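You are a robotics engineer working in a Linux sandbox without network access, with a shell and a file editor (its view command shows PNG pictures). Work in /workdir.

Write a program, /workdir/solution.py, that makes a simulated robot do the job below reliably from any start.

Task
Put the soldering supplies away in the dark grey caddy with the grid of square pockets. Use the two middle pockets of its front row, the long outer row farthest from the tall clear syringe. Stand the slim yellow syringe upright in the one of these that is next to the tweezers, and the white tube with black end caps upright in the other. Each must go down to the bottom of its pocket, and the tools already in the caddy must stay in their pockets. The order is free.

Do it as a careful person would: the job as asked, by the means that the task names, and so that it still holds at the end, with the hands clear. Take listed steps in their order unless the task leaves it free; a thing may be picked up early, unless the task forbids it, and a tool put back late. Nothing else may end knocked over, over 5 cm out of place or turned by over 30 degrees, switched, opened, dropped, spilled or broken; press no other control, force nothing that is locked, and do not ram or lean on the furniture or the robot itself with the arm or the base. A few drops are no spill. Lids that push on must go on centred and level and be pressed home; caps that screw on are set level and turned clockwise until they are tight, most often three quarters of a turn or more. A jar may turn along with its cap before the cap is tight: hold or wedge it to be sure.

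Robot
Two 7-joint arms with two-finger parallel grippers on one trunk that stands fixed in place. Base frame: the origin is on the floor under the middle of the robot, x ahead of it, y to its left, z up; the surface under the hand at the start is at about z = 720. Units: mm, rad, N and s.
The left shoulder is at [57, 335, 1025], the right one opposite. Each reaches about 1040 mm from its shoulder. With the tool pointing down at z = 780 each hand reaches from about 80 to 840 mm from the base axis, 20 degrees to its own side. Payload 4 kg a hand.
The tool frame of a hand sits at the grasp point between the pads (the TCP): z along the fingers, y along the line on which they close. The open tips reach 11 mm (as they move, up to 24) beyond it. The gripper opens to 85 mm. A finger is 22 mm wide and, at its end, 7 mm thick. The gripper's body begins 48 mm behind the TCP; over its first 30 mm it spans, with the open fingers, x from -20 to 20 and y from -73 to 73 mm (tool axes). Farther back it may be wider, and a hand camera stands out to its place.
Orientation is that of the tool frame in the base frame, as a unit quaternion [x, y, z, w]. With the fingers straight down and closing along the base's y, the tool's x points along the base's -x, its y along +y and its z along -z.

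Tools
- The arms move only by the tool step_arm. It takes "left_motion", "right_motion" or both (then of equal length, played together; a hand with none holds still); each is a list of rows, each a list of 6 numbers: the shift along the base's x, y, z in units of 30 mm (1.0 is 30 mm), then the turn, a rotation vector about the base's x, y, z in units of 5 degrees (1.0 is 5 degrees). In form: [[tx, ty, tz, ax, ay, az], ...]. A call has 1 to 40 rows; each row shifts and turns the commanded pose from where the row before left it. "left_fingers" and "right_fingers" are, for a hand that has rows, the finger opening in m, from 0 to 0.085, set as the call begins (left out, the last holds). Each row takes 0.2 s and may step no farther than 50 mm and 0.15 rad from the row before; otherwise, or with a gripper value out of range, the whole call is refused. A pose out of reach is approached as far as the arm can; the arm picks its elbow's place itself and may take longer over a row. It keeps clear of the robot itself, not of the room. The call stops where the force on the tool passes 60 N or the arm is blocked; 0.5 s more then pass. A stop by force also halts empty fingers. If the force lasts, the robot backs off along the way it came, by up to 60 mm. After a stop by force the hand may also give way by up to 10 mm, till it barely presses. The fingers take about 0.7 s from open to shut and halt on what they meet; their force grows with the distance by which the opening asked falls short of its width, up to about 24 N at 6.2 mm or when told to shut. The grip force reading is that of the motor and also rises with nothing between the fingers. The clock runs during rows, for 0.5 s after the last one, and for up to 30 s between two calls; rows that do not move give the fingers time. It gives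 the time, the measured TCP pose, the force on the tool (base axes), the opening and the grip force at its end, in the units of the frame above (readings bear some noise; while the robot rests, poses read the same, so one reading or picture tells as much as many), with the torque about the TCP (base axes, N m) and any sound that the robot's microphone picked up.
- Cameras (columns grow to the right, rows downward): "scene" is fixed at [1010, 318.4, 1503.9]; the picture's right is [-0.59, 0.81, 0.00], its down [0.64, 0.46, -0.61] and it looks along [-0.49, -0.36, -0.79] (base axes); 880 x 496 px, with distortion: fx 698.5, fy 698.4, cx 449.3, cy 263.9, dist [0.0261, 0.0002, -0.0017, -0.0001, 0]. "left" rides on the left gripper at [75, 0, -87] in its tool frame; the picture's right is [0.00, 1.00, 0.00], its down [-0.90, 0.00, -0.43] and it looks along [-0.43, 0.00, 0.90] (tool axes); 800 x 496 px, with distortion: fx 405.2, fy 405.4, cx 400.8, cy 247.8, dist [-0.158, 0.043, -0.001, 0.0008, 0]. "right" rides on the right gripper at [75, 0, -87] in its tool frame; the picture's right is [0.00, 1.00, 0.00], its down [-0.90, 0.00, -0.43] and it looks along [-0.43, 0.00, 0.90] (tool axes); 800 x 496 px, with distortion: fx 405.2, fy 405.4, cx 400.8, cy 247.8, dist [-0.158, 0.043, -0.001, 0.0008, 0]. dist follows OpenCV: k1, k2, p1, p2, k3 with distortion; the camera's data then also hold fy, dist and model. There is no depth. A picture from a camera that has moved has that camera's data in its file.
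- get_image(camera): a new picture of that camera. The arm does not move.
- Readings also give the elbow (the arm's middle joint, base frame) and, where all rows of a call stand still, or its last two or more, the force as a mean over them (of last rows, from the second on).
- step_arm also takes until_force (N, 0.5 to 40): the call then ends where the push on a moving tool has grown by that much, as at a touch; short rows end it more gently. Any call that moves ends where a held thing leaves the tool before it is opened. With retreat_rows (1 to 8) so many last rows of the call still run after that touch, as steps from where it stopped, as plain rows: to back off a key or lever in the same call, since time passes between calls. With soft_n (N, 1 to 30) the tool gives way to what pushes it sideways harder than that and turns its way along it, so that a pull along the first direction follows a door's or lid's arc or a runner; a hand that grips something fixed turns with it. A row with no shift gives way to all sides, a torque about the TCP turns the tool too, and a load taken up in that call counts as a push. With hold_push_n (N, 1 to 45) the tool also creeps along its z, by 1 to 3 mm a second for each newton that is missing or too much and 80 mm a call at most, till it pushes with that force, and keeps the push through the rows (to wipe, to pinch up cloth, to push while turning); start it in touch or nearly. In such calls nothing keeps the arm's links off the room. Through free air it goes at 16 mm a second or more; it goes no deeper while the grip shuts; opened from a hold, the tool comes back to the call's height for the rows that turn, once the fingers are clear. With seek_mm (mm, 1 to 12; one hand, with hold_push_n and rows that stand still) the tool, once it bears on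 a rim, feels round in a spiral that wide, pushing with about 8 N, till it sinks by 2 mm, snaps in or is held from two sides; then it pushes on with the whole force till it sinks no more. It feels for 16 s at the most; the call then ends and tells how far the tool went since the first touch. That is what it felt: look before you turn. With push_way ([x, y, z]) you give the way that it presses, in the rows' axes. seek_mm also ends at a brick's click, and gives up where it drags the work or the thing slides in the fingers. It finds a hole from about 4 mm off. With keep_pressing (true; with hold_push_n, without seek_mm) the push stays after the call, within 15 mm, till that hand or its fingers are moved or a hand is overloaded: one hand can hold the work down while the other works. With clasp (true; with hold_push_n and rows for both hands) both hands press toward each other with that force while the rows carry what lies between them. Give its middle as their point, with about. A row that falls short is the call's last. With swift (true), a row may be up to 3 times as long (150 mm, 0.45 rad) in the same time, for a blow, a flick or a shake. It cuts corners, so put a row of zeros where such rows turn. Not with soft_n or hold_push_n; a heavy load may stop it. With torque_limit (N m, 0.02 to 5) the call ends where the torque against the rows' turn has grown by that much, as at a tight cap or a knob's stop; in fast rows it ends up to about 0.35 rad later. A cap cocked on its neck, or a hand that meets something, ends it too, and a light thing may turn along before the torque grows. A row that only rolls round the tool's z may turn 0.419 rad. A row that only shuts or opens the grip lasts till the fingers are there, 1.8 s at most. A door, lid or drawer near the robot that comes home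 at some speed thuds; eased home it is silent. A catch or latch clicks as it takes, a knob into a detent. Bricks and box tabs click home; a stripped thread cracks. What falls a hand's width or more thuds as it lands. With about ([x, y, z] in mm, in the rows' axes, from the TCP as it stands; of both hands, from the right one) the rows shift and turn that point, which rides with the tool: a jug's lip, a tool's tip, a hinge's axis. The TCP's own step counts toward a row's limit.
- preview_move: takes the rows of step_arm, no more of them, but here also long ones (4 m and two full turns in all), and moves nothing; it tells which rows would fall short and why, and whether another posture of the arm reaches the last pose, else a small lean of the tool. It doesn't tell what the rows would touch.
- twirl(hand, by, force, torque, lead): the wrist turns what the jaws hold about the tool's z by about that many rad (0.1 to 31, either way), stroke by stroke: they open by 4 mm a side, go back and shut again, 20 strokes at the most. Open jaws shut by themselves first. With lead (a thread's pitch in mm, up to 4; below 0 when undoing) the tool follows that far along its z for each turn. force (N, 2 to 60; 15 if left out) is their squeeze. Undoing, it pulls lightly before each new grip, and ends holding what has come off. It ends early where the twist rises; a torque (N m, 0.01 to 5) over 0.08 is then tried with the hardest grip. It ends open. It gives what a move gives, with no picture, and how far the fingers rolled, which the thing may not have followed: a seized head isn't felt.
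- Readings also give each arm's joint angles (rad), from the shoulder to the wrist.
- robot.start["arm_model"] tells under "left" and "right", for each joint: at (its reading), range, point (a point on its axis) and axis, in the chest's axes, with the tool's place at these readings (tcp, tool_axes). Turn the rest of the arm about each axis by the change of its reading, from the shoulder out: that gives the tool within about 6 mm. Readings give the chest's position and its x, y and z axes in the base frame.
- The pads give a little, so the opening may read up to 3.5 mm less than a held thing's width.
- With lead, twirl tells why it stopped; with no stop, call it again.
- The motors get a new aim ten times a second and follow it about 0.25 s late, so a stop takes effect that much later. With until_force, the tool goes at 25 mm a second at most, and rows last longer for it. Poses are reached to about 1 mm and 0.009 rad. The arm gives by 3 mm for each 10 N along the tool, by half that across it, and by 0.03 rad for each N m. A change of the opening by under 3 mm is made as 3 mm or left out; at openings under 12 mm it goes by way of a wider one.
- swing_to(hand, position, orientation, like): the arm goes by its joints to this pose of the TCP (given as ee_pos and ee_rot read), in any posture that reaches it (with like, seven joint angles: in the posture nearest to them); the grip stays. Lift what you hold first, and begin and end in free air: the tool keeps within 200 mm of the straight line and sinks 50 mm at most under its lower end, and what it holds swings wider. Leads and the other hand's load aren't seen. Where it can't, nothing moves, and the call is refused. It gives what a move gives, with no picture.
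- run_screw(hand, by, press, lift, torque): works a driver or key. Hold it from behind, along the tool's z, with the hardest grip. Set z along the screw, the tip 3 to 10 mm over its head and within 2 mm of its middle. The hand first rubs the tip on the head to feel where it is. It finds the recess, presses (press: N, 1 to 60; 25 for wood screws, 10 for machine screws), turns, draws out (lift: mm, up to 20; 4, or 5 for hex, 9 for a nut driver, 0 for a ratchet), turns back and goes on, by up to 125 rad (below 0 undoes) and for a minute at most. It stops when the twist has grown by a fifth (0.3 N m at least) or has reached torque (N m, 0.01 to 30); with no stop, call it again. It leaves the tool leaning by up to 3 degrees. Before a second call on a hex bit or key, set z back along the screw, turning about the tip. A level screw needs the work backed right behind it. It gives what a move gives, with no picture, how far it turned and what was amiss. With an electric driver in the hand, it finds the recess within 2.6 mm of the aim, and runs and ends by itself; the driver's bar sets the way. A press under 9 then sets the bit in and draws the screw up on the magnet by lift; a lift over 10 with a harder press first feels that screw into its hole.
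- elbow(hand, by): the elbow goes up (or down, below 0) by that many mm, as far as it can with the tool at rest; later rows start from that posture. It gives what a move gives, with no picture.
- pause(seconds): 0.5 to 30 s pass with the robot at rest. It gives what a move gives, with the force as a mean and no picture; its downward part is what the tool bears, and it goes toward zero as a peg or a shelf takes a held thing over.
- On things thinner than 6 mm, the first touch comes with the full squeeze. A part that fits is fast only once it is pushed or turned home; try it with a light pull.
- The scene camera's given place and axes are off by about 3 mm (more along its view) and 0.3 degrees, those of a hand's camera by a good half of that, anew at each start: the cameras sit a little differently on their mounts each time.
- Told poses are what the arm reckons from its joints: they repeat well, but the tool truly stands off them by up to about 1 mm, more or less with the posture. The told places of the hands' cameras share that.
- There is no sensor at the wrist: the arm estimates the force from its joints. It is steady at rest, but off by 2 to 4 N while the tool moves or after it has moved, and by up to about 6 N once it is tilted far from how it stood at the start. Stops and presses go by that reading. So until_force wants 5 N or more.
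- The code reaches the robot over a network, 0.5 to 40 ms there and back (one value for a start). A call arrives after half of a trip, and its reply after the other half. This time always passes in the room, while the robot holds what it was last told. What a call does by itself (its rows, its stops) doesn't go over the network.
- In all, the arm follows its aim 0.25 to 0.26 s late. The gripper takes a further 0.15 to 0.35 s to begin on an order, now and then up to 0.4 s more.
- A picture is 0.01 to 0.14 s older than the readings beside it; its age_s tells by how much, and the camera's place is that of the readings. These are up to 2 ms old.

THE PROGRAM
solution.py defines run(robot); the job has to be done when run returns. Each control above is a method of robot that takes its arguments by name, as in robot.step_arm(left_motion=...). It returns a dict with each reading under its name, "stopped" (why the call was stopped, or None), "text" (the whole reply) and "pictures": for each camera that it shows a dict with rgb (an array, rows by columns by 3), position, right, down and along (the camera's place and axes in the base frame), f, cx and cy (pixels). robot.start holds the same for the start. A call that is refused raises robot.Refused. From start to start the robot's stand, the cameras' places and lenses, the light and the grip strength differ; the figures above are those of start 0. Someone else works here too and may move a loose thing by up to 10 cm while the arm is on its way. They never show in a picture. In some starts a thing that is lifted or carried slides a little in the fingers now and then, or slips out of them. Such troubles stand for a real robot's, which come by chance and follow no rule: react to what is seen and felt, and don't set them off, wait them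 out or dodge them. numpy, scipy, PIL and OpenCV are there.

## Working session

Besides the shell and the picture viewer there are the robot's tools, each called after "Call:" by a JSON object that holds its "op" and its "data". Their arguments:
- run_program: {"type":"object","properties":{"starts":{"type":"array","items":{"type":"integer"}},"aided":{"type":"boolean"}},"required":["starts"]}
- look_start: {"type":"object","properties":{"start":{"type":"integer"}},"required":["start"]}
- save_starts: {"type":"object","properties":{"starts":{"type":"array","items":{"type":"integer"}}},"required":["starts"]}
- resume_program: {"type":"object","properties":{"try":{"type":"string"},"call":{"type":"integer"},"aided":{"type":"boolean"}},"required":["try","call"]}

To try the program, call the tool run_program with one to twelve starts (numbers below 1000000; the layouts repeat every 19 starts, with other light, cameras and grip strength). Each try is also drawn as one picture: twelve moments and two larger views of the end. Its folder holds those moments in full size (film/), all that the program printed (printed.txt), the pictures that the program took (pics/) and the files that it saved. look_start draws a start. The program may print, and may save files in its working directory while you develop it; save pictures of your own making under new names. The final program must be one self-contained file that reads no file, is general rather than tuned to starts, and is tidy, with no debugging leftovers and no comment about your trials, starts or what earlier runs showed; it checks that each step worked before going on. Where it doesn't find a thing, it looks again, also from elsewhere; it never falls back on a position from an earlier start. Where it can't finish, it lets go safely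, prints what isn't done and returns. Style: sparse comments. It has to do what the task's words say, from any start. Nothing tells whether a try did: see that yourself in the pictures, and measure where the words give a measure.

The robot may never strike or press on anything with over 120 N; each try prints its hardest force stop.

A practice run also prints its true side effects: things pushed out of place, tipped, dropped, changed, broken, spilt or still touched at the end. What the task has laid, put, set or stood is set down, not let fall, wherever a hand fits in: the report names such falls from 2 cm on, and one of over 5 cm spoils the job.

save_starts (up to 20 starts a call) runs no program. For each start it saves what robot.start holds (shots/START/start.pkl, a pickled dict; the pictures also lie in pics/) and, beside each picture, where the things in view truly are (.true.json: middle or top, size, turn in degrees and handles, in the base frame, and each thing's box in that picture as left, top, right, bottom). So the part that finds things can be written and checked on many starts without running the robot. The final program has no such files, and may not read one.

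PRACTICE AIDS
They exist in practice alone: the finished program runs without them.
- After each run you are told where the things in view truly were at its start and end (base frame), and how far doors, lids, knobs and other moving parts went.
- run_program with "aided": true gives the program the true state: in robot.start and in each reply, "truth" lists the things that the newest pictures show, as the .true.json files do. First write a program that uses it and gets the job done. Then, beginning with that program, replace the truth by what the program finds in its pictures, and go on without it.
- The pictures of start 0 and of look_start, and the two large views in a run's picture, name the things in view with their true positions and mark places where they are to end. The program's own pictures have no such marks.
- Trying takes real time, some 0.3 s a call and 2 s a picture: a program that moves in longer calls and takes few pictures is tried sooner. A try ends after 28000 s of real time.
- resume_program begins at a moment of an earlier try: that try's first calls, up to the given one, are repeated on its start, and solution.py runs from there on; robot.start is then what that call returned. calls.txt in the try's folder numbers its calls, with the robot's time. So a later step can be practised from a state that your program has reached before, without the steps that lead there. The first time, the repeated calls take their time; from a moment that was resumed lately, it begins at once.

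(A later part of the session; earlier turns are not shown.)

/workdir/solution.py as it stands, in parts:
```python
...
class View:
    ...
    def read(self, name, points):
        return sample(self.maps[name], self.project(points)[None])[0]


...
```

Call:
{"op": "run_program", "data": {"starts": [60,61,62,63,64,65,66,67,68,69,70,71]}}

```text
start 60: the program ran to its end; ended at 92 s after 58 calls; force stops 0; side effects: none; picture: runs/026_start60/film.png
truly, at the start (base frame, mm): flux syringe middle [660.0, 174.0, 727.0], turned 0.0 degrees; tweezer caddy first pocket top [774.0, 115.0, 724.0], turned -90.0 degrees; solder wire tube middle [771.0, -148.0, 733.0], turned 52.0 degrees; tweezer caddy second pocket top [774.0, 84.0, 724.0], turned -90.0 degrees; ceramic tweezers middle [781.0, 155.0, 790.0], turned -135.0 degrees; straight tweezers middle [779.0, 184.0, 782.0], turned -135.0 degrees; straight tweezers middle [811.0, 186.0, 795.0], turned -136.0 degrees; steel pick middle [808.0, 151.0, 782.0], turned -135.0 degrees; straight tweezers middle [811.0, 124.0, 795.0], turned -136.0 degrees; coated tweezers middle [840.0, 184.0, 798.0], turned -136.0 degrees
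truly, at the end (base frame, mm): flux syringe middle [773.0, 117.0, 800.0], turned 89.0 degrees; tweezer caddy first pocket top [774.0, 115.0, 724.0], turned -90.0 degrees; solder wire tube middle [772.0, 85.0, 786.0], turned 74.0 degrees; tweezer caddy second pocket top [774.0, 84.0, 724.0], turned -90.0 degrees; ceramic tweezers middle [781.0, 155.0, 790.0], turned -136.0 degrees; straight tweezers middle [811.0, 124.0, 795.0], turned -136.0 degrees; straight tweezers middle [779.0, 184.0, 782.0], turned -135.0 degrees; steel pick middle [808.0, 151.0, 782.0], turned -135.0 degrees; straight tweezers middle [811.0, 186.0, 795.0], turned -136.0 degrees; solder wire middle [784.0, -11.0, 778.0]; straight tweezers middle [839.0, 152.0, 794.0], turned -136.0 degrees; steel probe middle [840.0, 121.0, 789.0], turned -135.0 degrees; coated tweezers middle [840.0, 184.0, 798.0], turned -136.0 degrees; large syringe middle [876.0, 125.0, 837.0], turned -136.0 degrees; tweezer caddy middle [820.0, 100.0, 770.0], turned -90.0 degrees; coated tweezers middle [873.0, 183.0, 806.0], turned -135.0 degrees
truly, parts that move: glass dispenser dish slides from 0 (shut) to 6 (open) mm: -0 at the start, -0 to -0 on the way, -0 at the end; elbow lock knob turns from 0 (shut) to 180 (open) degrees: 0 at the start, 0 to 0 on the way, 0 at the end; microscope elbow turns from -40 (shut) to 6 (open) degrees: 0 at the start, 0 to 0 on the way, 0 at the end; microscope boom turns from -4 (shut) to 18 (open) degrees: 0 at the start, 0 to 0 on the way, 0 at the end

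start 61: the program ran to its end; ended at 130 s after 83 calls; force stops 0; side effects: none; picture: runs/026_start61/film.png
truly, at the start (base frame, mm): flux syringe middle [610.0, 124.0, 727.0], turned 0.0 degrees; tweezer caddy first pocket top [724.0, 65.0, 724.0], turned -90.0 degrees; solder wire tube middle [721.0, -198.0, 733.0], turned 52.0 degrees; tweezer caddy second pocket top [724.0, 34.0, 724.0], turned -90.0 degrees; ceramic tweezers middle [731.0, 105.0, 790.0], turned -135.0 degrees; straight tweezers middle [729.0, 134.0, 782.0], turned -135.0 degrees; straight tweezers middle [761.0, 136.0, 795.0], turned -136.0 degrees; coated tweezers middle [790.0, 134.0, 798.0], turned -136.0 degrees; steel pick middle [758.0, 101.0, 782.0], turned -135.0 degrees; lint-free wipe middle [806.0, 301.0, 791.0], its own corners [[750.0, 366.0, 791.0], [754.0, 231.0, 791.0], [862.0, 235.0, 791.0], [858.0, 370.0, 791.0]], 100% lying open; straight tweezers middle [761.0, 74.0, 795.0], turned -136.0 degrees; sealed wipe pack middle [804.0, 303.0, 774.0], turned -90.0 degrees; straight tweezers middle [789.0, 102.0, 794.0], turned -136.0 degrees; coated tweezers middle [823.0, 133.0, 806.0], turned -135.0 degrees; sealed wipe pack middle [804.0, 304.0, 741.0], turned -90.0 degrees; steel probe middle [790.0, 71.0, 789.0], turned -135.0 degrees
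truly, at the end (base frame, mm): flux syringe middle [723.0, 68.0, 800.0], turned 113.0 degrees; tweezer caddy first pocket top [724.0, 65.0, 724.0], turned -90.0 degrees; solder wire tube middle [723.0, 34.0, 786.0], turned 75.0 degrees; tweezer caddy second pocket top [724.0, 34.0, 724.0], turned -90.0 degrees; ceramic tweezers middle [731.0, 105.0, 790.0], turned -136.0 degrees; straight tweezers middle [761.0, 74.0, 795.0], turned -136.0 degrees; straight tweezers middle [729.0, 134.0, 782.0], turned -135.0 degrees; steel pick middle [758.0, 101.0, 782.0], turned -135.0 degrees; straight tweezers middle [761.0, 136.0, 795.0], turned -136.0 degrees; solder wire middle [746.0, -56.0, 779.0]; straight tweezers middle [789.0, 102.0, 794.0], turned -136.0 degrees; steel probe middle [790.0, 71.0, 789.0], turned -135.0 degrees; coated tweezers middle [790.0, 134.0, 798.0], turned -136.0 degrees; large syringe middle [826.0, 75.0, 837.0], turned -136.0 degrees; tweezer caddy middle [770.0, 50.0, 770.0], turned -90.0 degrees; coated tweezers middle [823.0, 133.0, 806.0], turned -135.0 degrees
truly, parts that move: glass dispenser dish slides from 0 (shut) to 6 (open) mm: -0 at the start, -0 to -0 on the way, -0 at the end; elbow lock knob turns from 0 (shut) to 180 (open) degrees: 0 at the start, 0 to 0 on the way, 0 at the end; microscope elbow turns from -40 (shut) to 6 (open) degrees: 0 at the start, 0 to 0 on the way, 0 at the end; microscope boom turns from -4 (shut) to 18 (open) degrees: 0 at the start, 0 to 0 on the way, 0 at the end

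start 62: the program ran to its end; ended at 93 s after 58 calls; force stops 0; side effects: none; picture: runs/026_start62/film.png
truly, at the start (base frame, mm): flux syringe middle [660.0, 124.0, 727.0], turned 0.0 degrees; tweezer caddy first pocket top [774.0, 65.0, 724.0], turned -90.0 degrees; solder wire tube middle [771.0, -198.0, 733.0], turned 52.0 degrees; tweezer caddy second pocket top [774.0, 34.0, 724.0], turned -90.0 degrees; ceramic tweezers middle [781.0, 105.0, 790.0], turned -135.0 degrees; straight tweezers middle [779.0, 134.0, 782.0], turned -135.0 degrees; straight tweezers middle [811.0, 136.0, 795.0], turned -136.0 degrees; straight tweezers middle [811.0, 74.0, 795.0], turned -136.0 degrees; steel pick middle [808.0, 101.0, 782.0], turned -135.0 degrees; coated tweezers middle [840.0, 134.0, 798.0], turned -136.0 degrees; straight tweezers middle [839.0, 102.0, 794.0], turned -136.0 degrees; solder wire middle [750.0, -387.0, 725.0]; lint-free wipe middle [856.0, 301.0, 791.0], its own corners [[800.0, 366.0, 791.0], [804.0, 231.0, 791.0], [912.0, 235.0, 791.0], [908.0, 370.0, 791.0]], 100% lying open; coated tweezers middle [873.0, 133.0, 806.0], turned -135.0 degrees; steel probe middle [840.0, 71.0, 789.0], turned -135.0 degrees; large syringe middle [876.0, 75.0, 837.0], turned -136.0 degrees
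truly, at the end (base frame, mm): flux syringe middle [774.0, 67.0, 800.0], turned 90.0 degrees; tweezer caddy first pocket top [774.0, 65.0, 724.0], turned -90.0 degrees; solder wire tube middle [773.0, 34.0, 786.0], turned 29.0 degrees; tweezer caddy second pocket top [774.0, 34.0, 724.0], turned -90.0 degrees; ceramic tweezers middle [781.0, 105.0, 790.0], turned -136.0 degrees; straight tweezers middle [811.0, 74.0, 795.0], turned -136.0 degrees; straight tweezers middle [779.0, 134.0, 782.0], turned -135.0 degrees; steel pick middle [808.0, 101.0, 782.0], turned -135.0 degrees; straight tweezers middle [811.0, 136.0, 795.0], turned -136.0 degrees; solder wire middle [790.0, -64.0, 778.0]; straight tweezers middle [839.0, 102.0, 794.0], turned -136.0 degrees; steel probe middle [840.0, 71.0, 789.0], turned -135.0 degrees; coated tweezers middle [840.0, 134.0, 798.0], turned -136.0 degrees; large syringe middle [876.0, 75.0, 837.0], turned -136.0 degrees; tweezer caddy middle [820.0, 50.0, 770.0], turned -90.0 degrees; coated tweezers middle [873.0, 133.0, 806.0], turned -135.0 degrees
truly, parts that move: glass dispenser dish slides from 0 (shut) to 6 (open) mm: -0 at the start, -0 to -0 on the way, -0 at the end; microscope boom turns from -4 (shut) to 18 (open) degrees: 0 at the start, 0 to 0 on the way, 0 at the end; elbow lock knob turns from 0 (shut) to 180 (open) degrees: 0 at the start, 0 to 0 on the way, 0 at the end; microscope elbow turns from -40 (shut) to 6 (open) degrees: 0 at the start, 0 to 0 on the way, 0 at the end

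start 63: the program ran to its end; ended at 91 s after 58 calls; force stops 0; side effects: none; picture: runs/026_start63/film.png
truly, at the start (base frame, mm): flux syringe middle [660.0, 174.0, 727.0], turned 0.0 degrees; tweezer caddy first pocket top [774.0, 115.0, 724.0], turned -90.0 degrees; solder wire tube middle [771.0, -148.0, 733.0], turned 52.0 degrees; tweezer caddy second pocket top [774.0, 84.0, 724.0], turned -90.0 degrees; ceramic tweezers middle [781.0, 155.0, 790.0], turned -135.0 degrees; straight tweezers middle [779.0, 184.0, 782.0], turned -135.0 degrees; straight tweezers middle [811.0, 186.0, 795.0], turned -136.0 degrees; straight tweezers middle [811.0, 124.0, 795.0], turned -136.0 degrees; steel pick middle [808.0, 151.0, 782.0], turned -135.0 degrees; solder wire middle [750.0, -337.0, 725.0]; coated tweezers middle [840.0, 184.0, 798.0], turned -136.0 degrees; straight tweezers middle [839.0, 152.0, 794.0], turned -136.0 degrees; steel probe middle [840.0, 121.0, 789.0], turned -135.0 degrees; glass dispenser dish middle [885.0, -285.0, 841.0], slid to -0.0 (shut 0.0, open 6.0); coated tweezers middle [873.0, 183.0, 806.0], turned -135.0 degrees; glass dispenser pump cap middle [885.0, -285.0, 817.0], turned -110.0 degrees
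truly, at the end (base frame, mm): flux syringe middle [773.0, 117.0, 800.0], turned 90.0 degrees; tweezer caddy first pocket top [774.0, 115.0, 724.0], turned -90.0 degrees; solder wire tube middle [772.0, 85.0, 786.0], turned 26.0 degrees; tweezer caddy second pocket top [774.0, 84.0, 724.0], turned -90.0 degrees; ceramic tweezers middle [781.0, 155.0, 790.0], turned -136.0 degrees; straight tweezers middle [811.0, 124.0, 795.0], turned -136.0 degrees; straight tweezers middle [779.0, 184.0, 782.0], turned -135.0 degrees; steel pick middle [808.0, 151.0, 782.0], turned -135.0 degrees; straight tweezers middle [811.0, 186.0, 795.0], turned -136.0 degrees; solder wire middle [764.0, -30.0, 771.0]; straight tweezers middle [839.0, 152.0, 794.0], turned -136.0 degrees; steel probe middle [840.0, 121.0, 789.0], turned -135.0 degrees; coated tweezers middle [840.0, 184.0, 798.0], turned -136.0 degrees; large syringe middle [876.0, 125.0, 837.0], turned -136.0 degrees; tweezer caddy middle [820.0, 100.0, 770.0], turned -90.0 degrees; coated tweezers middle [873.0, 183.0, 806.0], turned -135.0 degrees
truly, parts that move: glass dispenser dish slides from 0 (shut) to 6 (open) mm: -0 at the start, -0 to -0 on the way, -0 at the end; elbow lock knob turns from 0 (shut) to 180 (open) degrees: 0 at the start, 0 to 0 on the way, 0 at the end; microscope elbow turns from -40 (shut) to 6 (open) degrees: 0 at the start, 0 to 0 on the way, 0 at the end

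start 64: the program ran to its end; ended at 94 s after 58 calls; force stops 0; side effects: none; picture: runs/026_start64/film.png
truly, at the start (base frame, mm): flux syringe middle [610.0, 124.0, 727.0], turned 0.0 degrees; tweezer caddy first pocket top [724.0, 65.0, 724.0], turned -90.0 degrees; solder wire tube middle [721.0, -198.0, 733.0], turned 52.0 degrees; tweezer caddy second pocket top [724.0, 34.0, 724.0], turned -90.0 degrees; ceramic tweezers middle [731.0, 105.0, 790.0], turned -135.0 degrees; straight tweezers middle [729.0, 134.0, 782.0], turned -135.0 degrees; straight tweezers middle [761.0, 136.0, 795.0], turned -136.0 degrees; steel pick middle [758.0, 101.0, 782.0], turned -135.0 degrees; straight tweezers middle [761.0, 74.0, 795.0], turned -136.0 degrees; coated tweezers middle [790.0, 134.0, 798.0], turned -136.0 degrees; glass dispenser dish middle [835.0, -335.0, 841.0], slid to -0.0 (shut 0.0, open 6.0); straight tweezers middle [789.0, 102.0, 794.0], turned -136.0 degrees; lint-free wipe middle [806.0, 301.0, 791.0], its own corners [[750.0, 366.0, 791.0], [754.0, 231.0, 791.0], [862.0, 235.0, 791.0], [858.0, 370.0, 791.0]], 100% lying open; solder wire middle [700.0, -387.0, 725.0]; glass dispenser pump cap middle [835.0, -335.0, 817.0], turned -110.0 degrees; coated tweezers middle [823.0, 133.0, 806.0], turned -135.0 degrees
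truly, at the end (base frame, mm): flux syringe middle [723.0, 68.0, 800.0], turned 90.0 degrees; tweezer caddy first pocket top [724.0, 65.0, 724.0], turned -90.0 degrees; solder wire tube middle [723.0, 35.0, 786.0], turned 75.0 degrees; tweezer caddy second pocket top [724.0, 34.0, 724.0], turned -90.0 degrees; ceramic tweezers middle [731.0, 105.0, 790.0], turned -136.0 degrees; straight tweezers middle [761.0, 74.0, 795.0], turned -136.0 degrees; straight tweezers middle [729.0, 134.0, 782.0], turned -135.0 degrees; steel pick middle [758.0, 101.0, 782.0], turned -135.0 degrees; straight tweezers middle [761.0, 136.0, 795.0], turned -136.0 degrees; solder wire middle [735.0, -57.0, 778.0]; straight tweezers middle [789.0, 102.0, 794.0], turned -136.0 degrees; steel probe middle [790.0, 71.0, 789.0], turned -135.0 degrees; coated tweezers middle [790.0, 134.0, 798.0], turned -136.0 degrees; large syringe middle [826.0, 75.0, 837.0], turned -136.0 degrees; tweezer caddy middle [770.0, 50.0, 770.0], turned -90.0 degrees; coated tweezers middle [823.0, 133.0, 806.0], turned -135.0 degrees
truly, parts that move: glass dispenser dish slides from 0 (shut) to 6 (open) mm: -0 at the start, -0 to -0 on the way, -0 at the end; elbow lock knob turns from 0 (shut) to 180 (open) degrees: 0 at the start, 0 to 0 on the way, 0 at the end; microscope elbow turns from -40 (shut) to 6 (open) degrees: 0 at the start, 0 to 0 on the way, 0 at the end; microscope boom turns from -4 (shut) to 18 (open) degrees: 0 at the start, 0 to 0 on the way, 0 at the end

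start 65: the program ran to its end; ended at 95 s after 62 calls; force stops 0; side effects: none; picture: runs/026_start65/film.png
truly, at the start (base frame, mm): flux syringe middle [660.0, 124.0, 727.0], turned 0.0 degrees; tweezer caddy first pocket top [774.0, 65.0, 724.0], turned -90.0 degrees; solder wire tube middle [771.0, -198.0, 733.0], turned 52.0 degrees; tweezer caddy second pocket top [774.0, 34.0, 724.0], turned -90.0 degrees; ceramic tweezers middle [781.0, 105.0, 790.0], turned -135.0 degrees; solder wire middle [750.0, -387.0, 725.0]; straight tweezers middle [779.0, 134.0, 782.0], turned -135.0 degrees; lint-free wipe middle [856.0, 301.0, 791.0], its own corners [[800.0, 367.0, 791.0], [804.0, 232.0, 791.0], [912.0, 235.0, 791.0], [908.0, 370.0, 791.0]], 100% lying open; glass dispenser dish middle [885.0, -335.0, 841.0], slid to -0.0 (shut 0.0, open 6.0); straight tweezers middle [811.0, 136.0, 795.0], turned -136.0 degrees; sealed wipe pack middle [854.0, 303.0, 774.0], turned -90.0 degrees; glass dispenser pump cap middle [885.0, -335.0, 817.0], turned -110.0 degrees; coated tweezers middle [840.0, 134.0, 798.0], turned -136.0 degrees; steel pick middle [808.0, 101.0, 782.0], turned -135.0 degrees; sealed wipe pack middle [854.0, 304.0, 741.0], turned -90.0 degrees; wipe tray middle [854.0, 304.0, 741.0], turned -90.0 degrees
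truly, at the end (base frame, mm): flux syringe middle [775.0, 68.0, 800.0], turned 90.0 degrees; tweezer caddy first pocket top [774.0, 66.0, 724.0], turned -90.0 degrees; solder wire tube middle [773.0, 35.0, 786.0], turned 28.0 degrees; tweezer caddy second pocket top [774.0, 35.0, 724.0], turned -90.0 degrees; ceramic tweezers middle [781.0, 105.0, 790.0], turned -136.0 degrees; straight tweezers middle [811.0, 74.0, 795.0], turned -136.0 degrees; straight tweezers middle [779.0, 134.0, 782.0], turned -135.0 degrees; steel pick middle [808.0, 101.0, 782.0], turned -135.0 degrees; straight tweezers middle [811.0, 136.0, 795.0], turned -136.0 degrees; solder wire middle [767.0, -82.0, 771.0]; straight tweezers middle [839.0, 102.0, 794.0], turned -136.0 degrees; coated tweezers middle [840.0, 134.0, 798.0], turned -136.0 degrees; large syringe middle [876.0, 75.0, 837.0], turned -136.0 degrees; tweezer caddy middle [820.0, 50.0, 770.0], turned -90.0 degrees; coated tweezers middle [872.0, 134.0, 806.0], turned -135.0 degrees; lint-free wipe middle [856.0, 301.0, 791.0], its own corners [[800.0, 367.0, 791.0], [804.0, 232.0, 791.0], [912.0, 235.0, 791.0], [908.0, 370.0, 791.0]], 100% lying open
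truly, parts that move: glass dispenser dish slides from 0 (shut) to 6 (open) mm: -0 at the start, -0 to -0 on the way, -0 at the end; video microscope slides from -20 (shut) to 20 (open) mm: -0 at the start, -0 to -0 on the way, -0 at the end; microscope boom turns from -4 (shut) to 18 (open) degrees: 0 at the start, 0 to 0 on the way, 0 at the end; elbow lock knob turns from 0 (shut) to 180 (open) degrees: 0 at the start, 0 to 0 on the way, 0 at the end; microscope elbow turns from -40 (shut) to 6 (open) degrees: 0 at the start, 0 to 0 on the way, 0 at the end

start 66: the program ran to its end; ended at 179 s after 105 calls; force stops 0; side effects: none; picture: runs/026_start66/film.png
truly, at the start (base frame, mm): flux syringe middle [660.0, 174.0, 727.0], turned 0.0 degrees; tweezer caddy first pocket top [774.0, 115.0, 724.0], turned -90.0 degrees; solder wire tube middle [771.0, -148.0, 733.0], turned 52.0 degrees; tweezer caddy second pocket top [774.0, 84.0, 724.0], turned -90.0 degrees; ceramic tweezers middle [781.0, 155.0, 790.0], turned -135.0 degrees; straight tweezers middle [779.0, 184.0, 782.0], turned -135.0 degrees; straight tweezers middle [811.0, 186.0, 795.0], turned -136.0 degrees; straight tweezers middle [811.0, 124.0, 795.0], turned -136.0 degrees; steel pick middle [808.0, 151.0, 782.0], turned -135.0 degrees; coated tweezers middle [840.0, 184.0, 798.0], turned -136.0 degrees; straight tweezers middle [839.0, 152.0, 794.0], turned -136.0 degrees; steel probe middle [840.0, 121.0, 789.0], turned -135.0 degrees; solder wire middle [750.0, -337.0, 725.0]; large syringe middle [876.0, 125.0, 837.0], turned -136.0 degrees; coated tweezers middle [873.0, 183.0, 806.0], turned -135.0 degrees; glass dispenser dish middle [885.0, -285.0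, 841.0], slid to -0.0 (shut 0.0, open 6.0)
truly, at the end (base frame, mm): flux syringe middle [771.0, 116.0, 800.0], turned -11.0 degrees; tweezer caddy first pocket top [774.0, 115.0, 724.0], turned -90.0 degrees; solder wire tube middle [773.0, 84.0, 786.0], turned 74.0 degrees; tweezer caddy second pocket top [774.0, 84.0, 724.0], turned -90.0 degrees; ceramic tweezers middle [781.0, 155.0, 790.0], turned -136.0 degrees; straight tweezers middle [811.0, 124.0, 795.0], turned -136.0 degrees; straight tweezers middle [779.0, 184.0, 782.0], turned -135.0 degrees; steel pick middle [808.0, 151.0, 782.0], turned -135.0 degrees; straight tweezers middle [811.0, 186.0, 795.0], turned -136.0 degrees; solder wire middle [787.0, -9.0, 778.0]; straight tweezers middle [839.0, 152.0, 794.0], turned -136.0 degrees; steel probe middle [840.0, 121.0, 789.0], turned -135.0 degrees; coated tweezers middle [840.0, 184.0, 798.0], turned -136.0 degrees; large syringe middle [876.0, 125.0, 837.0], turned -136.0 degrees; tweezer caddy middle [820.0, 100.0, 770.0], turned -90.0 degrees; coated tweezers middle [873.0, 183.0, 806.0], turned -135.0 degrees
truly, parts that move: glass dispenser dish slides from 0 (shut) to 6 (open) mm: -0 at the start, -0 to -0 on the way, -0 at the end; elbow lock knob turns from 0 (shut) to 180 (open) degrees: 0 at the start, 0 to 0 on the way, 0 at the end; microscope elbow turns from -40 (shut) to 6 (open) degrees: 0 at the start, 0 to 0 on the way, 0 at the end

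start 67: the program ran to its end; ended at 93 s after 58 calls; force stops 0; side effects: none; picture: runs/026_start67/film.png
truly, at the start (base frame, mm): flux syringe middle [610.0, 124.0, 727.0], turned 0.0 degrees; tweezer caddy first pocket top [724.0, 65.0, 724.0], turned -90.0 degrees; solder wire tube middle [721.0, -198.0, 733.0], turned 52.0 degrees; tweezer caddy second pocket top [724.0, 34.0, 724.0], turned -90.0 degrees; ceramic tweezers middle [731.0, 105.0, 790.0], turned -135.0 degrees; straight tweezers middle [729.0, 134.0, 782.0], turned -135.0 degrees; straight tweezers middle [761.0, 136.0, 795.0], turned -136.0 degrees; steel pick middle [758.0, 101.0, 782.0], turned -135.0 degrees; straight tweezers middle [761.0, 74.0, 795.0], turned -136.0 degrees; solder wire middle [700.0, -387.0, 725.0]; coated tweezers middle [790.0, 134.0, 798.0], turned -136.0 degrees; glass dispenser dish middle [835.0, -335.0, 841.0], slid to -0.0 (shut 0.0, open 6.0); straight tweezers middle [789.0, 102.0, 794.0], turned -136.0 degrees; glass dispenser pump cap middle [835.0, -335.0, 817.0], turned -110.0 degrees; coated tweezers middle [823.0, 134.0, 806.0], turned -135.0 degrees; lint-free wipe middle [806.0, 301.0, 791.0], its own corners [[750.0, 367.0, 791.0], [754.0, 232.0, 791.0], [862.0, 235.0, 791.0], [858.0, 370.0, 791.0]], 100% lying open
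truly, at the end (base frame, mm): flux syringe middle [723.0, 66.0, 800.0], turned 86.0 degrees; tweezer caddy first pocket top [724.0, 66.0, 724.0], turned -90.0 degrees; solder wire tube middle [723.0, 34.0, 786.0], turned 75.0 degrees; tweezer caddy second pocket top [724.0, 35.0, 724.0], turned -90.0 degrees; ceramic tweezers middle [731.0, 105.0, 790.0], turned -136.0 degrees; straight tweezers middle [761.0, 74.0, 795.0], turned -136.0 degrees; straight tweezers middle [729.0, 134.0, 782.0], turned -135.0 degrees; steel pick middle [758.0, 101.0, 782.0], turned -135.0 degrees; straight tweezers middle [761.0, 136.0, 795.0], turned -136.0 degrees; solder wire middle [741.0, -57.0, 779.0]; straight tweezers middle [789.0, 102.0, 794.0], turned -136.0 degrees; steel probe middle [790.0, 71.0, 789.0], turned -135.0 degrees; coated tweezers middle [790.0, 134.0, 798.0], turned -136.0 degrees; large syringe middle [826.0, 75.0, 837.0], turned -136.0 degrees; tweezer caddy middle [770.0, 50.0, 770.0], turned -90.0 degrees; coated tweezers middle [822.0, 134.0, 806.0], turned -135.0 degrees
truly, parts that move: glass dispenser dish slides from 0 (shut) to 6 (open) mm: -0 at the start, -0 to -0 on the way, -0 at the end; microscope head arm turns from -35 (shut) to 35 (open) degrees: -0 at the start, -0 to -0 on the way, -0 at the end; elbow lock knob turns from 0 (shut) to 180 (open) degrees: 0 at the start, 0 to 0 on the way, 0 at the end; microscope boom turns from -4 (shut) to 18 (open) degrees: 0 at the start, 0 to 0 on the way, 0 at the end

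start 68: the program ran to its end; ended at 191 s after 114 calls; force stops 0; side effects: none; picture: runs/026_start68/film.png
truly, at the start (base frame, mm): flux syringe middle [660.0, 124.0, 727.0], turned 0.0 degrees; tweezer caddy first pocket top [774.0, 65.0, 724.0], turned -90.0 degrees; solder wire tube middle [771.0, -198.0, 733.0], turned 52.0 degrees; ceramic tweezers middle [781.0, 105.0, 790.0], turned -135.0 degrees; straight tweezers middle [779.0, 134.0, 782.0], turned -135.0 degrees; straight tweezers middle [811.0, 136.0, 795.0], turned -136.0 degrees; steel pick middle [808.0, 101.0, 782.0], turned -135.0 degrees; straight tweezers middle [811.0, 74.0, 795.0], turned -136.0 degrees; coated tweezers middle [840.0, 134.0, 798.0], turned -136.0 degrees; straight tweezers middle [839.0, 102.0, 794.0], turned -136.0 degrees; solder wire middle [750.0, -387.0, 725.0]; lint-free wipe middle [856.0, 301.0, 791.0], its own corners [[800.0, 367.0, 791.0], [804.0, 232.0, 791.0], [912.0, 235.0, 791.0], [908.0, 370.0, 791.0]], 100% lying open; coated tweezers middle [873.0, 134.0, 806.0], turned -135.0 degrees; sealed wipe pack middle [854.0, 303.0, 774.0], turned -90.0 degrees; large syringe middle [876.0, 75.0, 837.0], turned -135.0 degrees; tweezer caddy middle [820.0, 50.0, 770.0], turned -90.0 degrees
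truly, at the end (base frame, mm): flux syringe middle [773.0, 67.0, 800.0], turned -92.0 degrees; tweezer caddy first pocket top [774.0, 66.0, 724.0], turned -90.0 degrees; solder wire tube middle [773.0, 34.0, 786.0], turned 76.0 degrees; tweezer caddy second pocket top [774.0, 35.0, 724.0], turned -90.0 degrees; ceramic tweezers middle [781.0, 105.0, 790.0], turned -136.0 degrees; straight tweezers middle [811.0, 74.0, 795.0], turned -136.0 degrees; straight tweezers middle [779.0, 134.0, 782.0], turned -135.0 degrees; steel pick middle [808.0, 101.0, 782.0], turned -135.0 degrees; straight tweezers middle [811.0, 136.0, 795.0], turned -136.0 degrees; solder wire middle [796.0, -59.0, 779.0]; straight tweezers middle [839.0, 102.0, 794.0], turned -136.0 degrees; steel probe middle [840.0, 71.0, 789.0], turned -135.0 degrees; coated tweezers middle [840.0, 134.0, 798.0], turned -136.0 degrees; large syringe middle [876.0, 75.0, 837.0], turned -136.0 degrees; tweezer caddy middle [820.0, 50.0, 770.0], turned -90.0 degrees; coated tweezers middle [872.0, 134.0, 806.0], turned -135.0 degrees
truly, parts that move: glass dispenser dish slides from 0 (shut) to 6 (open) mm: -0 at the start, -0 to -0 on the way, -0 at the end; zoom ring turns from 0 (shut) to 120 (open) degrees: 0 at the start, 0 to 0 on the way, 0 at the end; video microscope slides from -20 (shut) to 20 (open) mm: -0 at the start, -0 to -0 on the way, -0 at the end; focus knob turns from -180 (shut) to 180 (open) degrees: -0.3 at the start, -0.3 to -0.3 on the way, -0.3 at the end; microscope head arm turns from -35 (shut) to 35 (open) degrees: -0 at the start, -0 to -0 on the way, -0 at the end; head lock knob turns from 0 (shut) to 180 (open) degrees: 0 at the start, 0 to 0 on the way, 0 at the end; elbow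 lock knob turns from 0 (shut) to 180 (open) degrees: 0 at the start, 0 to 0 on the way, 0 at the end; microscope elbow turns from -40 (shut) to 6 (open) degrees: 0 at the start, 0 to 0 on the way, 0 at the end

start 69: the program ran to its end; ended at 135 s after 89 calls; force stops 0; side effects: none; picture: runs/026_start69/film.png
truly, at the start (base frame, mm): flux syringe middle [660.0, 174.0, 727.0], turned 0.0 degrees; tweezer caddy first pocket top [774.0, 115.0, 724.0], turned -90.0 degrees; solder wire tube middle [771.0, -148.0, 733.0], turned 52.0 degrees; tweezer caddy second pocket top [774.0, 84.0, 724.0], turned -90.0 degrees; ceramic tweezers middle [781.0, 155.0, 790.0], turned -135.0 degrees; straight tweezers middle [779.0, 184.0, 782.0], turned -135.0 degrees; straight tweezers middle [811.0, 186.0, 795.0], turned -136.0 degrees; straight tweezers middle [811.0, 124.0, 795.0], turned -136.0 degrees; steel pick middle [808.0, 151.0, 782.0], turned -135.0 degrees; coated tweezers middle [840.0, 184.0, 798.0], turned -136.0 degrees; solder wire middle [750.0, -337.0, 725.0]; straight tweezers middle [839.0, 152.0, 794.0], turned -136.0 degrees; glass dispenser dish middle [885.0, -285.0, 841.0], slid to -0.0 (shut 0.0, open 6.0); steel probe middle [840.0, 121.0, 789.0], turned -135.0 degrees; coated tweezers middle [873.0, 183.0, 806.0], turned -135.0 degrees; large syringe middle [876.0, 125.0, 837.0], turned -136.0 degrees
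truly, at the end (base frame, mm): flux syringe middle [770.0, 118.0, 800.0], turned 80.0 degrees; tweezer caddy first pocket top [774.0, 115.0, 724.0], turned -90.0 degrees; solder wire tube middle [774.0, 84.0, 786.0], turned 91.0 degrees; tweezer caddy second pocket top [774.0, 84.0, 724.0], turned -90.0 degrees; ceramic tweezers middle [781.0, 155.0, 790.0], turned -136.0 degrees; straight tweezers middle [811.0, 124.0, 795.0], turned -136.0 degrees; straight tweezers middle [779.0, 184.0, 782.0], turned -136.0 degrees; steel pick middle [808.0, 151.0, 782.0], turned -135.0 degrees; straight tweezers middle [811.0, 186.0, 795.0], turned -136.0 degrees; solder wire middle [761.0, -23.0, 771.0]; straight tweezers middle [839.0, 152.0, 794.0], turned -136.0 degrees; steel probe middle [840.0, 121.0, 789.0], turned -135.0 degrees; coated tweezers middle [840.0, 184.0, 798.0], turned -136.0 degrees; large syringe middle [876.0, 125.0, 837.0], turned -136.0 degrees; tweezer caddy middle [820.0, 100.0, 770.0], turned -90.0 degrees; coated tweezers middle [873.0, 183.0, 806.0], turned -135.0 degrees
truly, parts that move: glass dispenser dish slides from 0 (shut) to 6 (open) mm: -0 at the start, -0 to -0 on the way, -0 at the end; elbow lock knob turns from 0 (shut) to 180 (open) degrees: 0 at the start, 0 to 0 on the way, 0 at the end; microscope elbow turns from -40 (shut) to 6 (open) degrees: 0 at the start, 0 to 0 on the way, 0 at the end
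yellow syringe: stopped in row 2 (right hand): the held thing left the tool; the commanded pose is now the measured one

start 70: the program ran to its end; ended at 89 s after 58 calls; force stops 0; side effects: none; picture: runs/026_start70/film.png
truly, at the start (base frame, mm): flux syringe middle [610.0, 124.0, 727.0], turned 0.0 degrees; tweezer caddy first pocket top [724.0, 65.0, 724.0], turned -90.0 degrees; solder wire tube middle [721.0, -198.0, 733.0], turned 52.0 degrees; tweezer caddy second pocket top [724.0, 34.0, 724.0], turned -90.0 degrees; ceramic tweezers middle [731.0, 105.0, 790.0], turned -135.0 degrees; straight tweezers middle [729.0, 134.0, 782.0], turned -135.0 degrees; straight tweezers middle [761.0, 136.0, 795.0], turned -136.0 degrees; steel pick middle [758.0, 101.0, 782.0], turned -135.0 degrees; lint-free wipe middle [806.0, 301.0, 791.0], its own corners [[750.0, 366.0, 791.0], [754.0, 231.0, 791.0], [862.0, 235.0, 791.0], [858.0, 370.0, 791.0]], 100% lying open; coated tweezers middle [790.0, 134.0, 798.0], turned -136.0 degrees; straight tweezers middle [761.0, 74.0, 795.0], turned -136.0 degrees; sealed wipe pack middle [804.0, 303.0, 774.0], turned -90.0 degrees; straight tweezers middle [789.0, 102.0, 794.0], turned -136.0 degrees; glass dispenser dish middle [835.0, -335.0, 841.0], slid to -0.0 (shut 0.0, open 6.0); coated tweezers middle [823.0, 133.0, 806.0], turned -135.0 degrees; solder wire middle [700.0, -387.0, 725.0]
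truly, at the end (base frame, mm): flux syringe middle [722.0, 67.0, 800.0], turned 94.0 degrees; tweezer caddy first pocket top [724.0, 65.0, 724.0], turned -90.0 degrees; solder wire tube middle [724.0, 35.0, 786.0], turned 75.0 degrees; tweezer caddy second pocket top [724.0, 34.0, 724.0], turned -90.0 degrees; ceramic tweezers middle [731.0, 105.0, 790.0], turned -136.0 degrees; straight tweezers middle [761.0, 74.0, 795.0], turned -136.0 degrees; straight tweezers middle [729.0, 134.0, 782.0], turned -135.0 degrees; steel pick middle [758.0, 101.0, 782.0], turned -135.0 degrees; straight tweezers middle [761.0, 136.0, 795.0], turned -136.0 degrees; solder wire middle [737.0, -60.0, 779.0]; straight tweezers middle [789.0, 102.0, 794.0], turned -136.0 degrees; steel probe middle [790.0, 71.0, 789.0], turned -135.0 degrees; coated tweezers middle [790.0, 134.0, 798.0], turned -136.0 degrees; large syringe middle [826.0, 75.0, 837.0], turned -136.0 degrees; tweezer caddy middle [770.0, 50.0, 770.0], turned -90.0 degrees; coated tweezers middle [823.0, 133.0, 806.0], turned -135.0 degrees
truly, parts that move: glass dispenser dish slides from 0 (shut) to 6 (open) mm: -0 at the start, -0 to -0 on the way, -0 at the end; elbow lock knob turns from 0 (shut) to 180 (open) degrees: 0 at the start, 0 to 0 on the way, 0 at the end; microscope elbow turns from -40 (shut) to 6 (open) degrees: 0 at the start, 0 to 0 on the way, 0 at the end; microscope boom turns from -4 (shut) to 18 (open) degrees: 0 at the start, 0 to 0 on the way, 0 at the end

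start 71: the program ran to its end; ended at 96 s after 64 calls; force stops 0; side effects: none; picture: runs/026_start71/film.png
truly, at the start (base frame, mm): flux syringe middle [660.0, 124.0, 727.0], turned 0.0 degrees; tweezer caddy first pocket top [774.0, 65.0, 724.0], turned -90.0 degrees; solder wire tube middle [771.0, -198.0, 733.0], turned 52.0 degrees; tweezer caddy second pocket top [774.0, 34.0, 724.0], turned -90.0 degrees; ceramic tweezers middle [781.0, 105.0, 790.0], turned -135.0 degrees; straight tweezers middle [779.0, 134.0, 782.0], turned -135.0 degrees; straight tweezers middle [811.0, 136.0, 795.0], turned -136.0 degrees; steel pick middle [808.0, 101.0, 782.0], turned -135.0 degrees; straight tweezers middle [811.0, 74.0, 795.0], turned -136.0 degrees; coated tweezers middle [840.0, 134.0, 798.0], turned -136.0 degrees; straight tweezers middle [839.0, 102.0, 794.0], turned -136.0 degrees; steel probe middle [840.0, 71.0, 789.0], turned -135.0 degrees; coated tweezers middle [873.0, 133.0, 806.0], turned -135.0 degrees; lint-free wipe middle [856.0, 301.0, 791.0], its own corners [[800.0, 366.0, 791.0], [804.0, 231.0, 791.0], [912.0, 235.0, 791.0], [908.0, 370.0, 791.0]], 100% lying open; large syringe middle [876.0, 75.0, 837.0], turned -136.0 degrees; sealed wipe pack middle [854.0, 303.0, 774.0], turned -90.0 degrees
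truly, at the end (base frame, mm): flux syringe middle [772.0, 68.0, 800.0], turned 97.0 degrees; tweezer caddy first pocket top [774.0, 65.0, 724.0], turned -90.0 degrees; solder wire tube middle [774.0, 35.0, 786.0], turned 75.0 degrees; tweezer caddy second pocket top [774.0, 34.0, 724.0], turned -90.0 degrees; ceramic tweezers middle [781.0, 105.0, 790.0], turned -136.0 degrees; straight tweezers middle [811.0, 74.0, 795.0], turned -136.0 degrees; straight tweezers middle [779.0, 134.0, 782.0], turned -135.0 degrees; steel pick middle [808.0, 101.0, 782.0], turned -135.0 degrees; straight tweezers middle [811.0, 136.0, 795.0], turned -136.0 degrees; solder wire middle [785.0, -60.0, 778.0]; straight tweezers middle [839.0, 102.0, 794.0], turned -136.0 degrees; steel probe middle [840.0, 71.0, 789.0], turned -135.0 degrees; coated tweezers middle [840.0, 134.0, 798.0], turned -136.0 degrees; large syringe middle [876.0, 75.0, 837.0], turned -136.0 degrees; tweezer caddy middle [820.0, 50.0, 770.0], turned -90.0 degrees; coated tweezers middle [873.0, 133.0, 806.0], turned -135.0 degrees
truly, parts that move: glass dispenser dish slides from 0 (shut) to 6 (open) mm: -0 at the start, -0 to -0 on the way, -0 at the end; elbow lock knob turns from 0 (shut) to 180 (open) degrees: 0 at the start, 0 to 0 on the way, 0 at the end; microscope elbow turns from -40 (shut) to 6 (open) degrees: 0 at the start, 0 to 0 on the way, 0 at the end
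```

```bash
cd /workdir && cmp solution.py my/final_v2.py && echo same && wc -l solution.py && ls runs | tail -15 && for s in 61 66 68 69; do echo "== $s"; ls runs/026_start$s; cat runs/026_start$s/printed.txt; done
```

```text
same
1013 solution.py
025_start1
025_start2
025_start3
026_start60
026_start61
026_start62
026_start63
026_start64
026_start65
026_start66
026_start67
026_start68
026_start69
026_start70
026_start71
== 61
calls.txt
film
film.png
pics
printed.txt
solution.py
== 66
calls.txt
film
film.png
pics
printed.txt
solution.py
== 68
calls.txt
film
film.png
pics
printed.txt
solution.py
== 69
calls.txt
film
film.png
pics
printed.txt
solution.py
yellow syringe: stopped in row 2 (right hand): the held thing left the tool; the commanded pose is now the measured one
```

View /workdir/runs/026_start68/film.png

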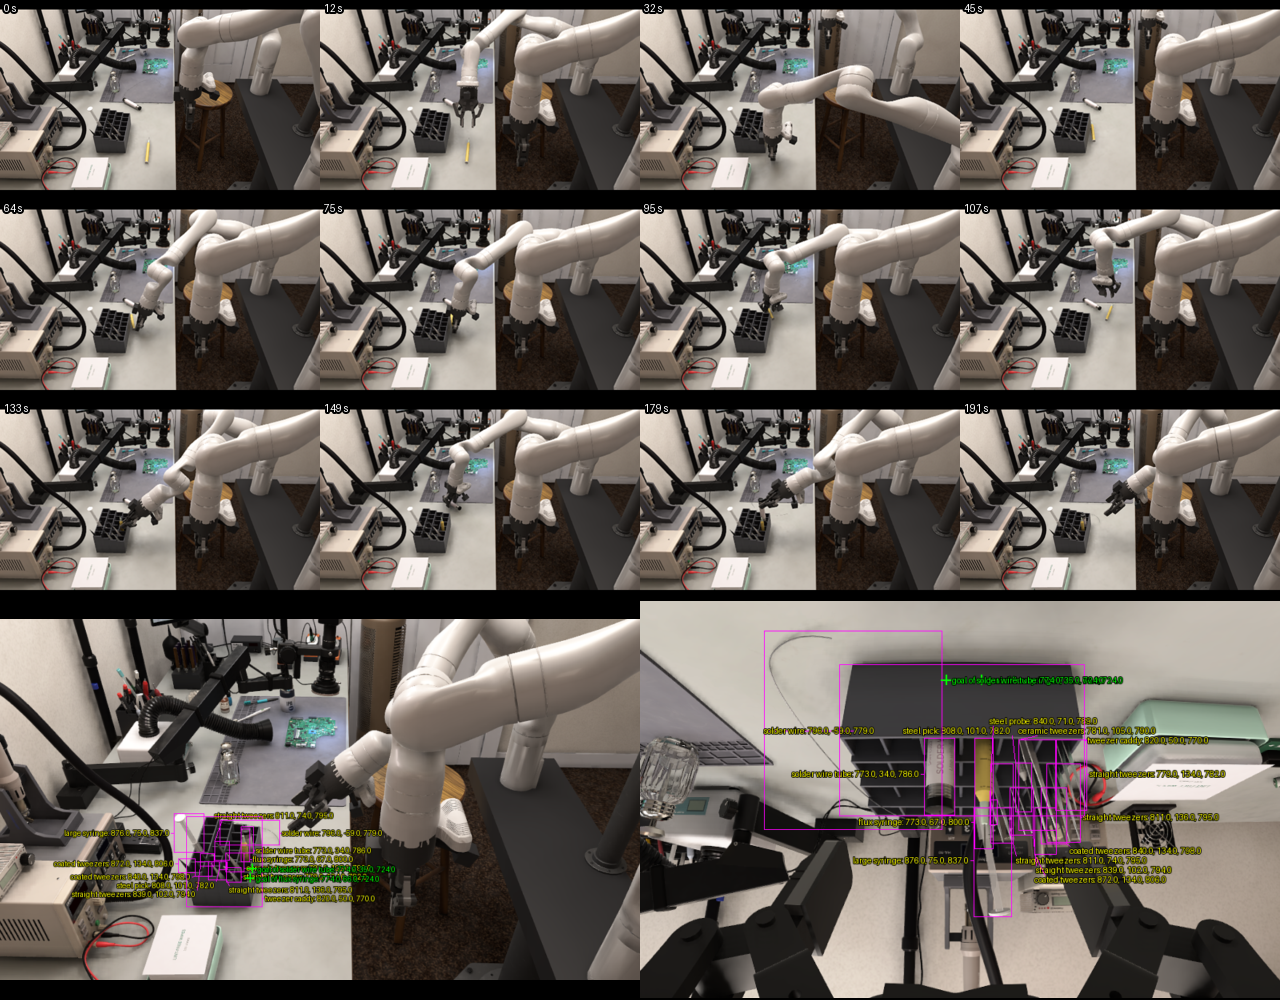

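```bash
cd /workdir && python3 -c "import ast;ast.parse(open('solution.py').read());print('ok')" && grep -nE "open\(|pickle|truth|imwrite|\.save|json|sleep" solution.py; grep -n "#" solution.py | head -40; grep -nE "^(import|from) " solution.py; grep -n "print(" solution.py; sed -n 900,1013p solution.py
```

```text
ok
17:CADDY_LOOKOUTS = ((600, 40, 35), (520, -60, 20), (600, 170, 35), (640, -200, 35))  # x, y, pitch
19:# The caddy's body, its tweezers and its tall syringe, in its own axes with y toward the tweezers.
22:REACH = 724.0  # shoulder to wrist
30:STEP, RIDGE, YELLOW, ANY = range(4)  # kinds of edge
57:# ---------------------------------------------------------------- pictures
210:# ---------------------------------------------------------------- the caddy
305:# ---------------------------------------------------------------- the two rods
396:# The tube's foot is the cap farther from the label. The wire leaves by the other and would keep it off the floor.
501:# ---------------------------------------------------------------- the arms
645:# ---------------------------------------------------------------- the job
678:    # ---- getting about
711:    # ---- finding things
753:    # ---- planning
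841:    # ---- handling
957:                # The pocket's back wall is the higher one, so the height of the stop tells which wall was met.
5:from dataclasses import dataclass
6:from functools import lru_cache
7:from itertools import product
9:import cv2
10:import numpy as np
11:from scipy.spatial.transform import Rotation
993:            print(*(rod.name for rod in rods), setback, sep=": ")
1013:        print(f"Not done: the {rod.name} is not standing in its pocket.")
    def carry(self, rod, goal):
        self.travel(self.arm, goal, load=self.hold.hull(rod.length, rod.radius))

    def lay(self, rod, place):
        """Returns where the rod should now lie."""
        self.carry(rod, place.shifted(CARRY_HEIGHT * UP))
        if self.arm.opening < 1.5:
            raise Setback("it is not in the fingers")
        self.arm.feel_down(place, 6)
        pose = place.to_base(self.hold)
        self.let_go(rod)
        return pose

    def let_go(self, rod):
        stance = self.arm.stance
        at_pocket = self.hold is not None and stance.to_base(self.hold).axis[2] > 0.8
        self.arm.set_fingers(max(self.arm.opening, 2 * rod.radius + (7 if at_pocket else 12)))
        self.hold = None
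        if at_pocket:
            self.arm.move(stance.shifted(25 * UP - 80 * level(stance.heading)))
        else:
            self.rise()

    def upright(self, rod, foot):
        """The stance that has the held rod upright with its foot at the given place."""
        at_pocket = self.pocket_stance(self.arm, rod)
        pitch = np.degrees(np.arctan2(-self.hold.axis[0], -self.hold.axis[2]))
        if at_pocket is None:
            raise Setback("its pocket is out of reach")
        if not 22 < pitch < 75 or -self.hold.foot @ self.hold.axis < 90:
            raise Setback("it has slid too far in the fingers")
        stance = Stance(foot, at_pocket.heading, pitch)
        return stance.shifted(-stance.axes @ self.hold.foot)

    def insert(self, rod):
        """Lines the rod up over its pocket, both seen in the same picture, and lowers it to the floor."""
        arm, nudge, over = self.arm, 0.0, False
        for _ in range(12):
            ahead = level(self.caddy.heading)
            goal = self.upright(rod, self.mouth(rod) + 14 * UP + (nudge if over else -85) * ahead)
            if over:
                arm.move(goal)
            else:
                self.carry(rod, goal)
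            self.check_grip(rod)
            caddy = find_caddy(self.look_at_hold(rod), self.caddy)
            if caddy is None:
                raise Setback("the caddy is out of sight")
            moved = np.linalg.norm(caddy.origin - self.caddy.origin) > 15
            self.caddy = caddy
            held = arm.stance.to_base(self.hold)
            miss = held.foot - self.mouth(rod) - nudge * ahead
            if over and np.linalg.norm(miss[:2]) < 4 and held.axis[2] > np.cos(np.radians(3)):
                left = arm.feel_down(self.upright(rod, self.floor(rod) + nudge * ahead), 12)
                self.check_grip(rod)
                if left < 12:
                    return self.let_go(rod)
                # The pocket's back wall is the higher one, so the height of the stop tells which wall was met.
                nudge += -2 if left + Caddy.FLOOR > sum(Caddy.RIMS[:2]) / 2 else 2
                nudge = nudge if abs(nudge) < 5 else 0.0
                arm.move(arm.stance.at_least(goal.tcp[2]))
            over = not moved
        raise Setback("it doesn't go into its pocket")

    def put_away(self, rod):
        pose = self.locate(rod)
        for _ in range(8):
            plan, pose = self.close_in(rod, pose)
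            if plan.action == "push":
                self.push(plan)
                pose = self.locate(rod)
                continue
            self.pick(rod, plan, pose)
            if plan.action == "stand":
                return self.insert(rod)
            pose = self.lay(rod, plan.goal)
        raise Setback("it can't be brought to where a hand can take it")

    def recover(self, rod):
        """Leaves the hand empty and in free air; a rod that it still holds goes back to where it lay."""
        self.arm.settle()
        if self.hold is not None and self.arm.opening > 1.5 and self.arm.stance.tcp[2] > self.taken_at.tcp[2] + 5:
            place = self.taken_at
            axis = place.to_base(self.hold).axis
            swing = np.degrees(np.arctan(axis[2] / (axis @ level(place.heading))))
            self.lay(rod, Stance(place.tcp, place.heading, max(place.pitch - swing, -58)))
        else:
            self.let_go(rod)

    def attempt(self, step, *rods):
        try:
            step(*rods)
        except (Setback, self.robot.Refused) as setback:
            print(*(rod.name for rod in rods), setback, sep=": ")
            return False
        return True

    def work(self):
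        if not any(self.attempt(self.survey) for _ in range(2)):
            return
        for rod in 2 * RODS:
            for _ in range(ATTEMPTS):
                if rod not in self.missing:
                    break
                if not self.attempt(self.put_away, rod) and not any(self.attempt(self.recover, rod) for _ in range(3)):
                    return
                self.attempt(self.take_stock)


def run(robot):
    job = Job(robot)
    job.work()
    for rod in job.missing:
        print(f"Not done: the {rod.name} is not standing in its pocket.")
```

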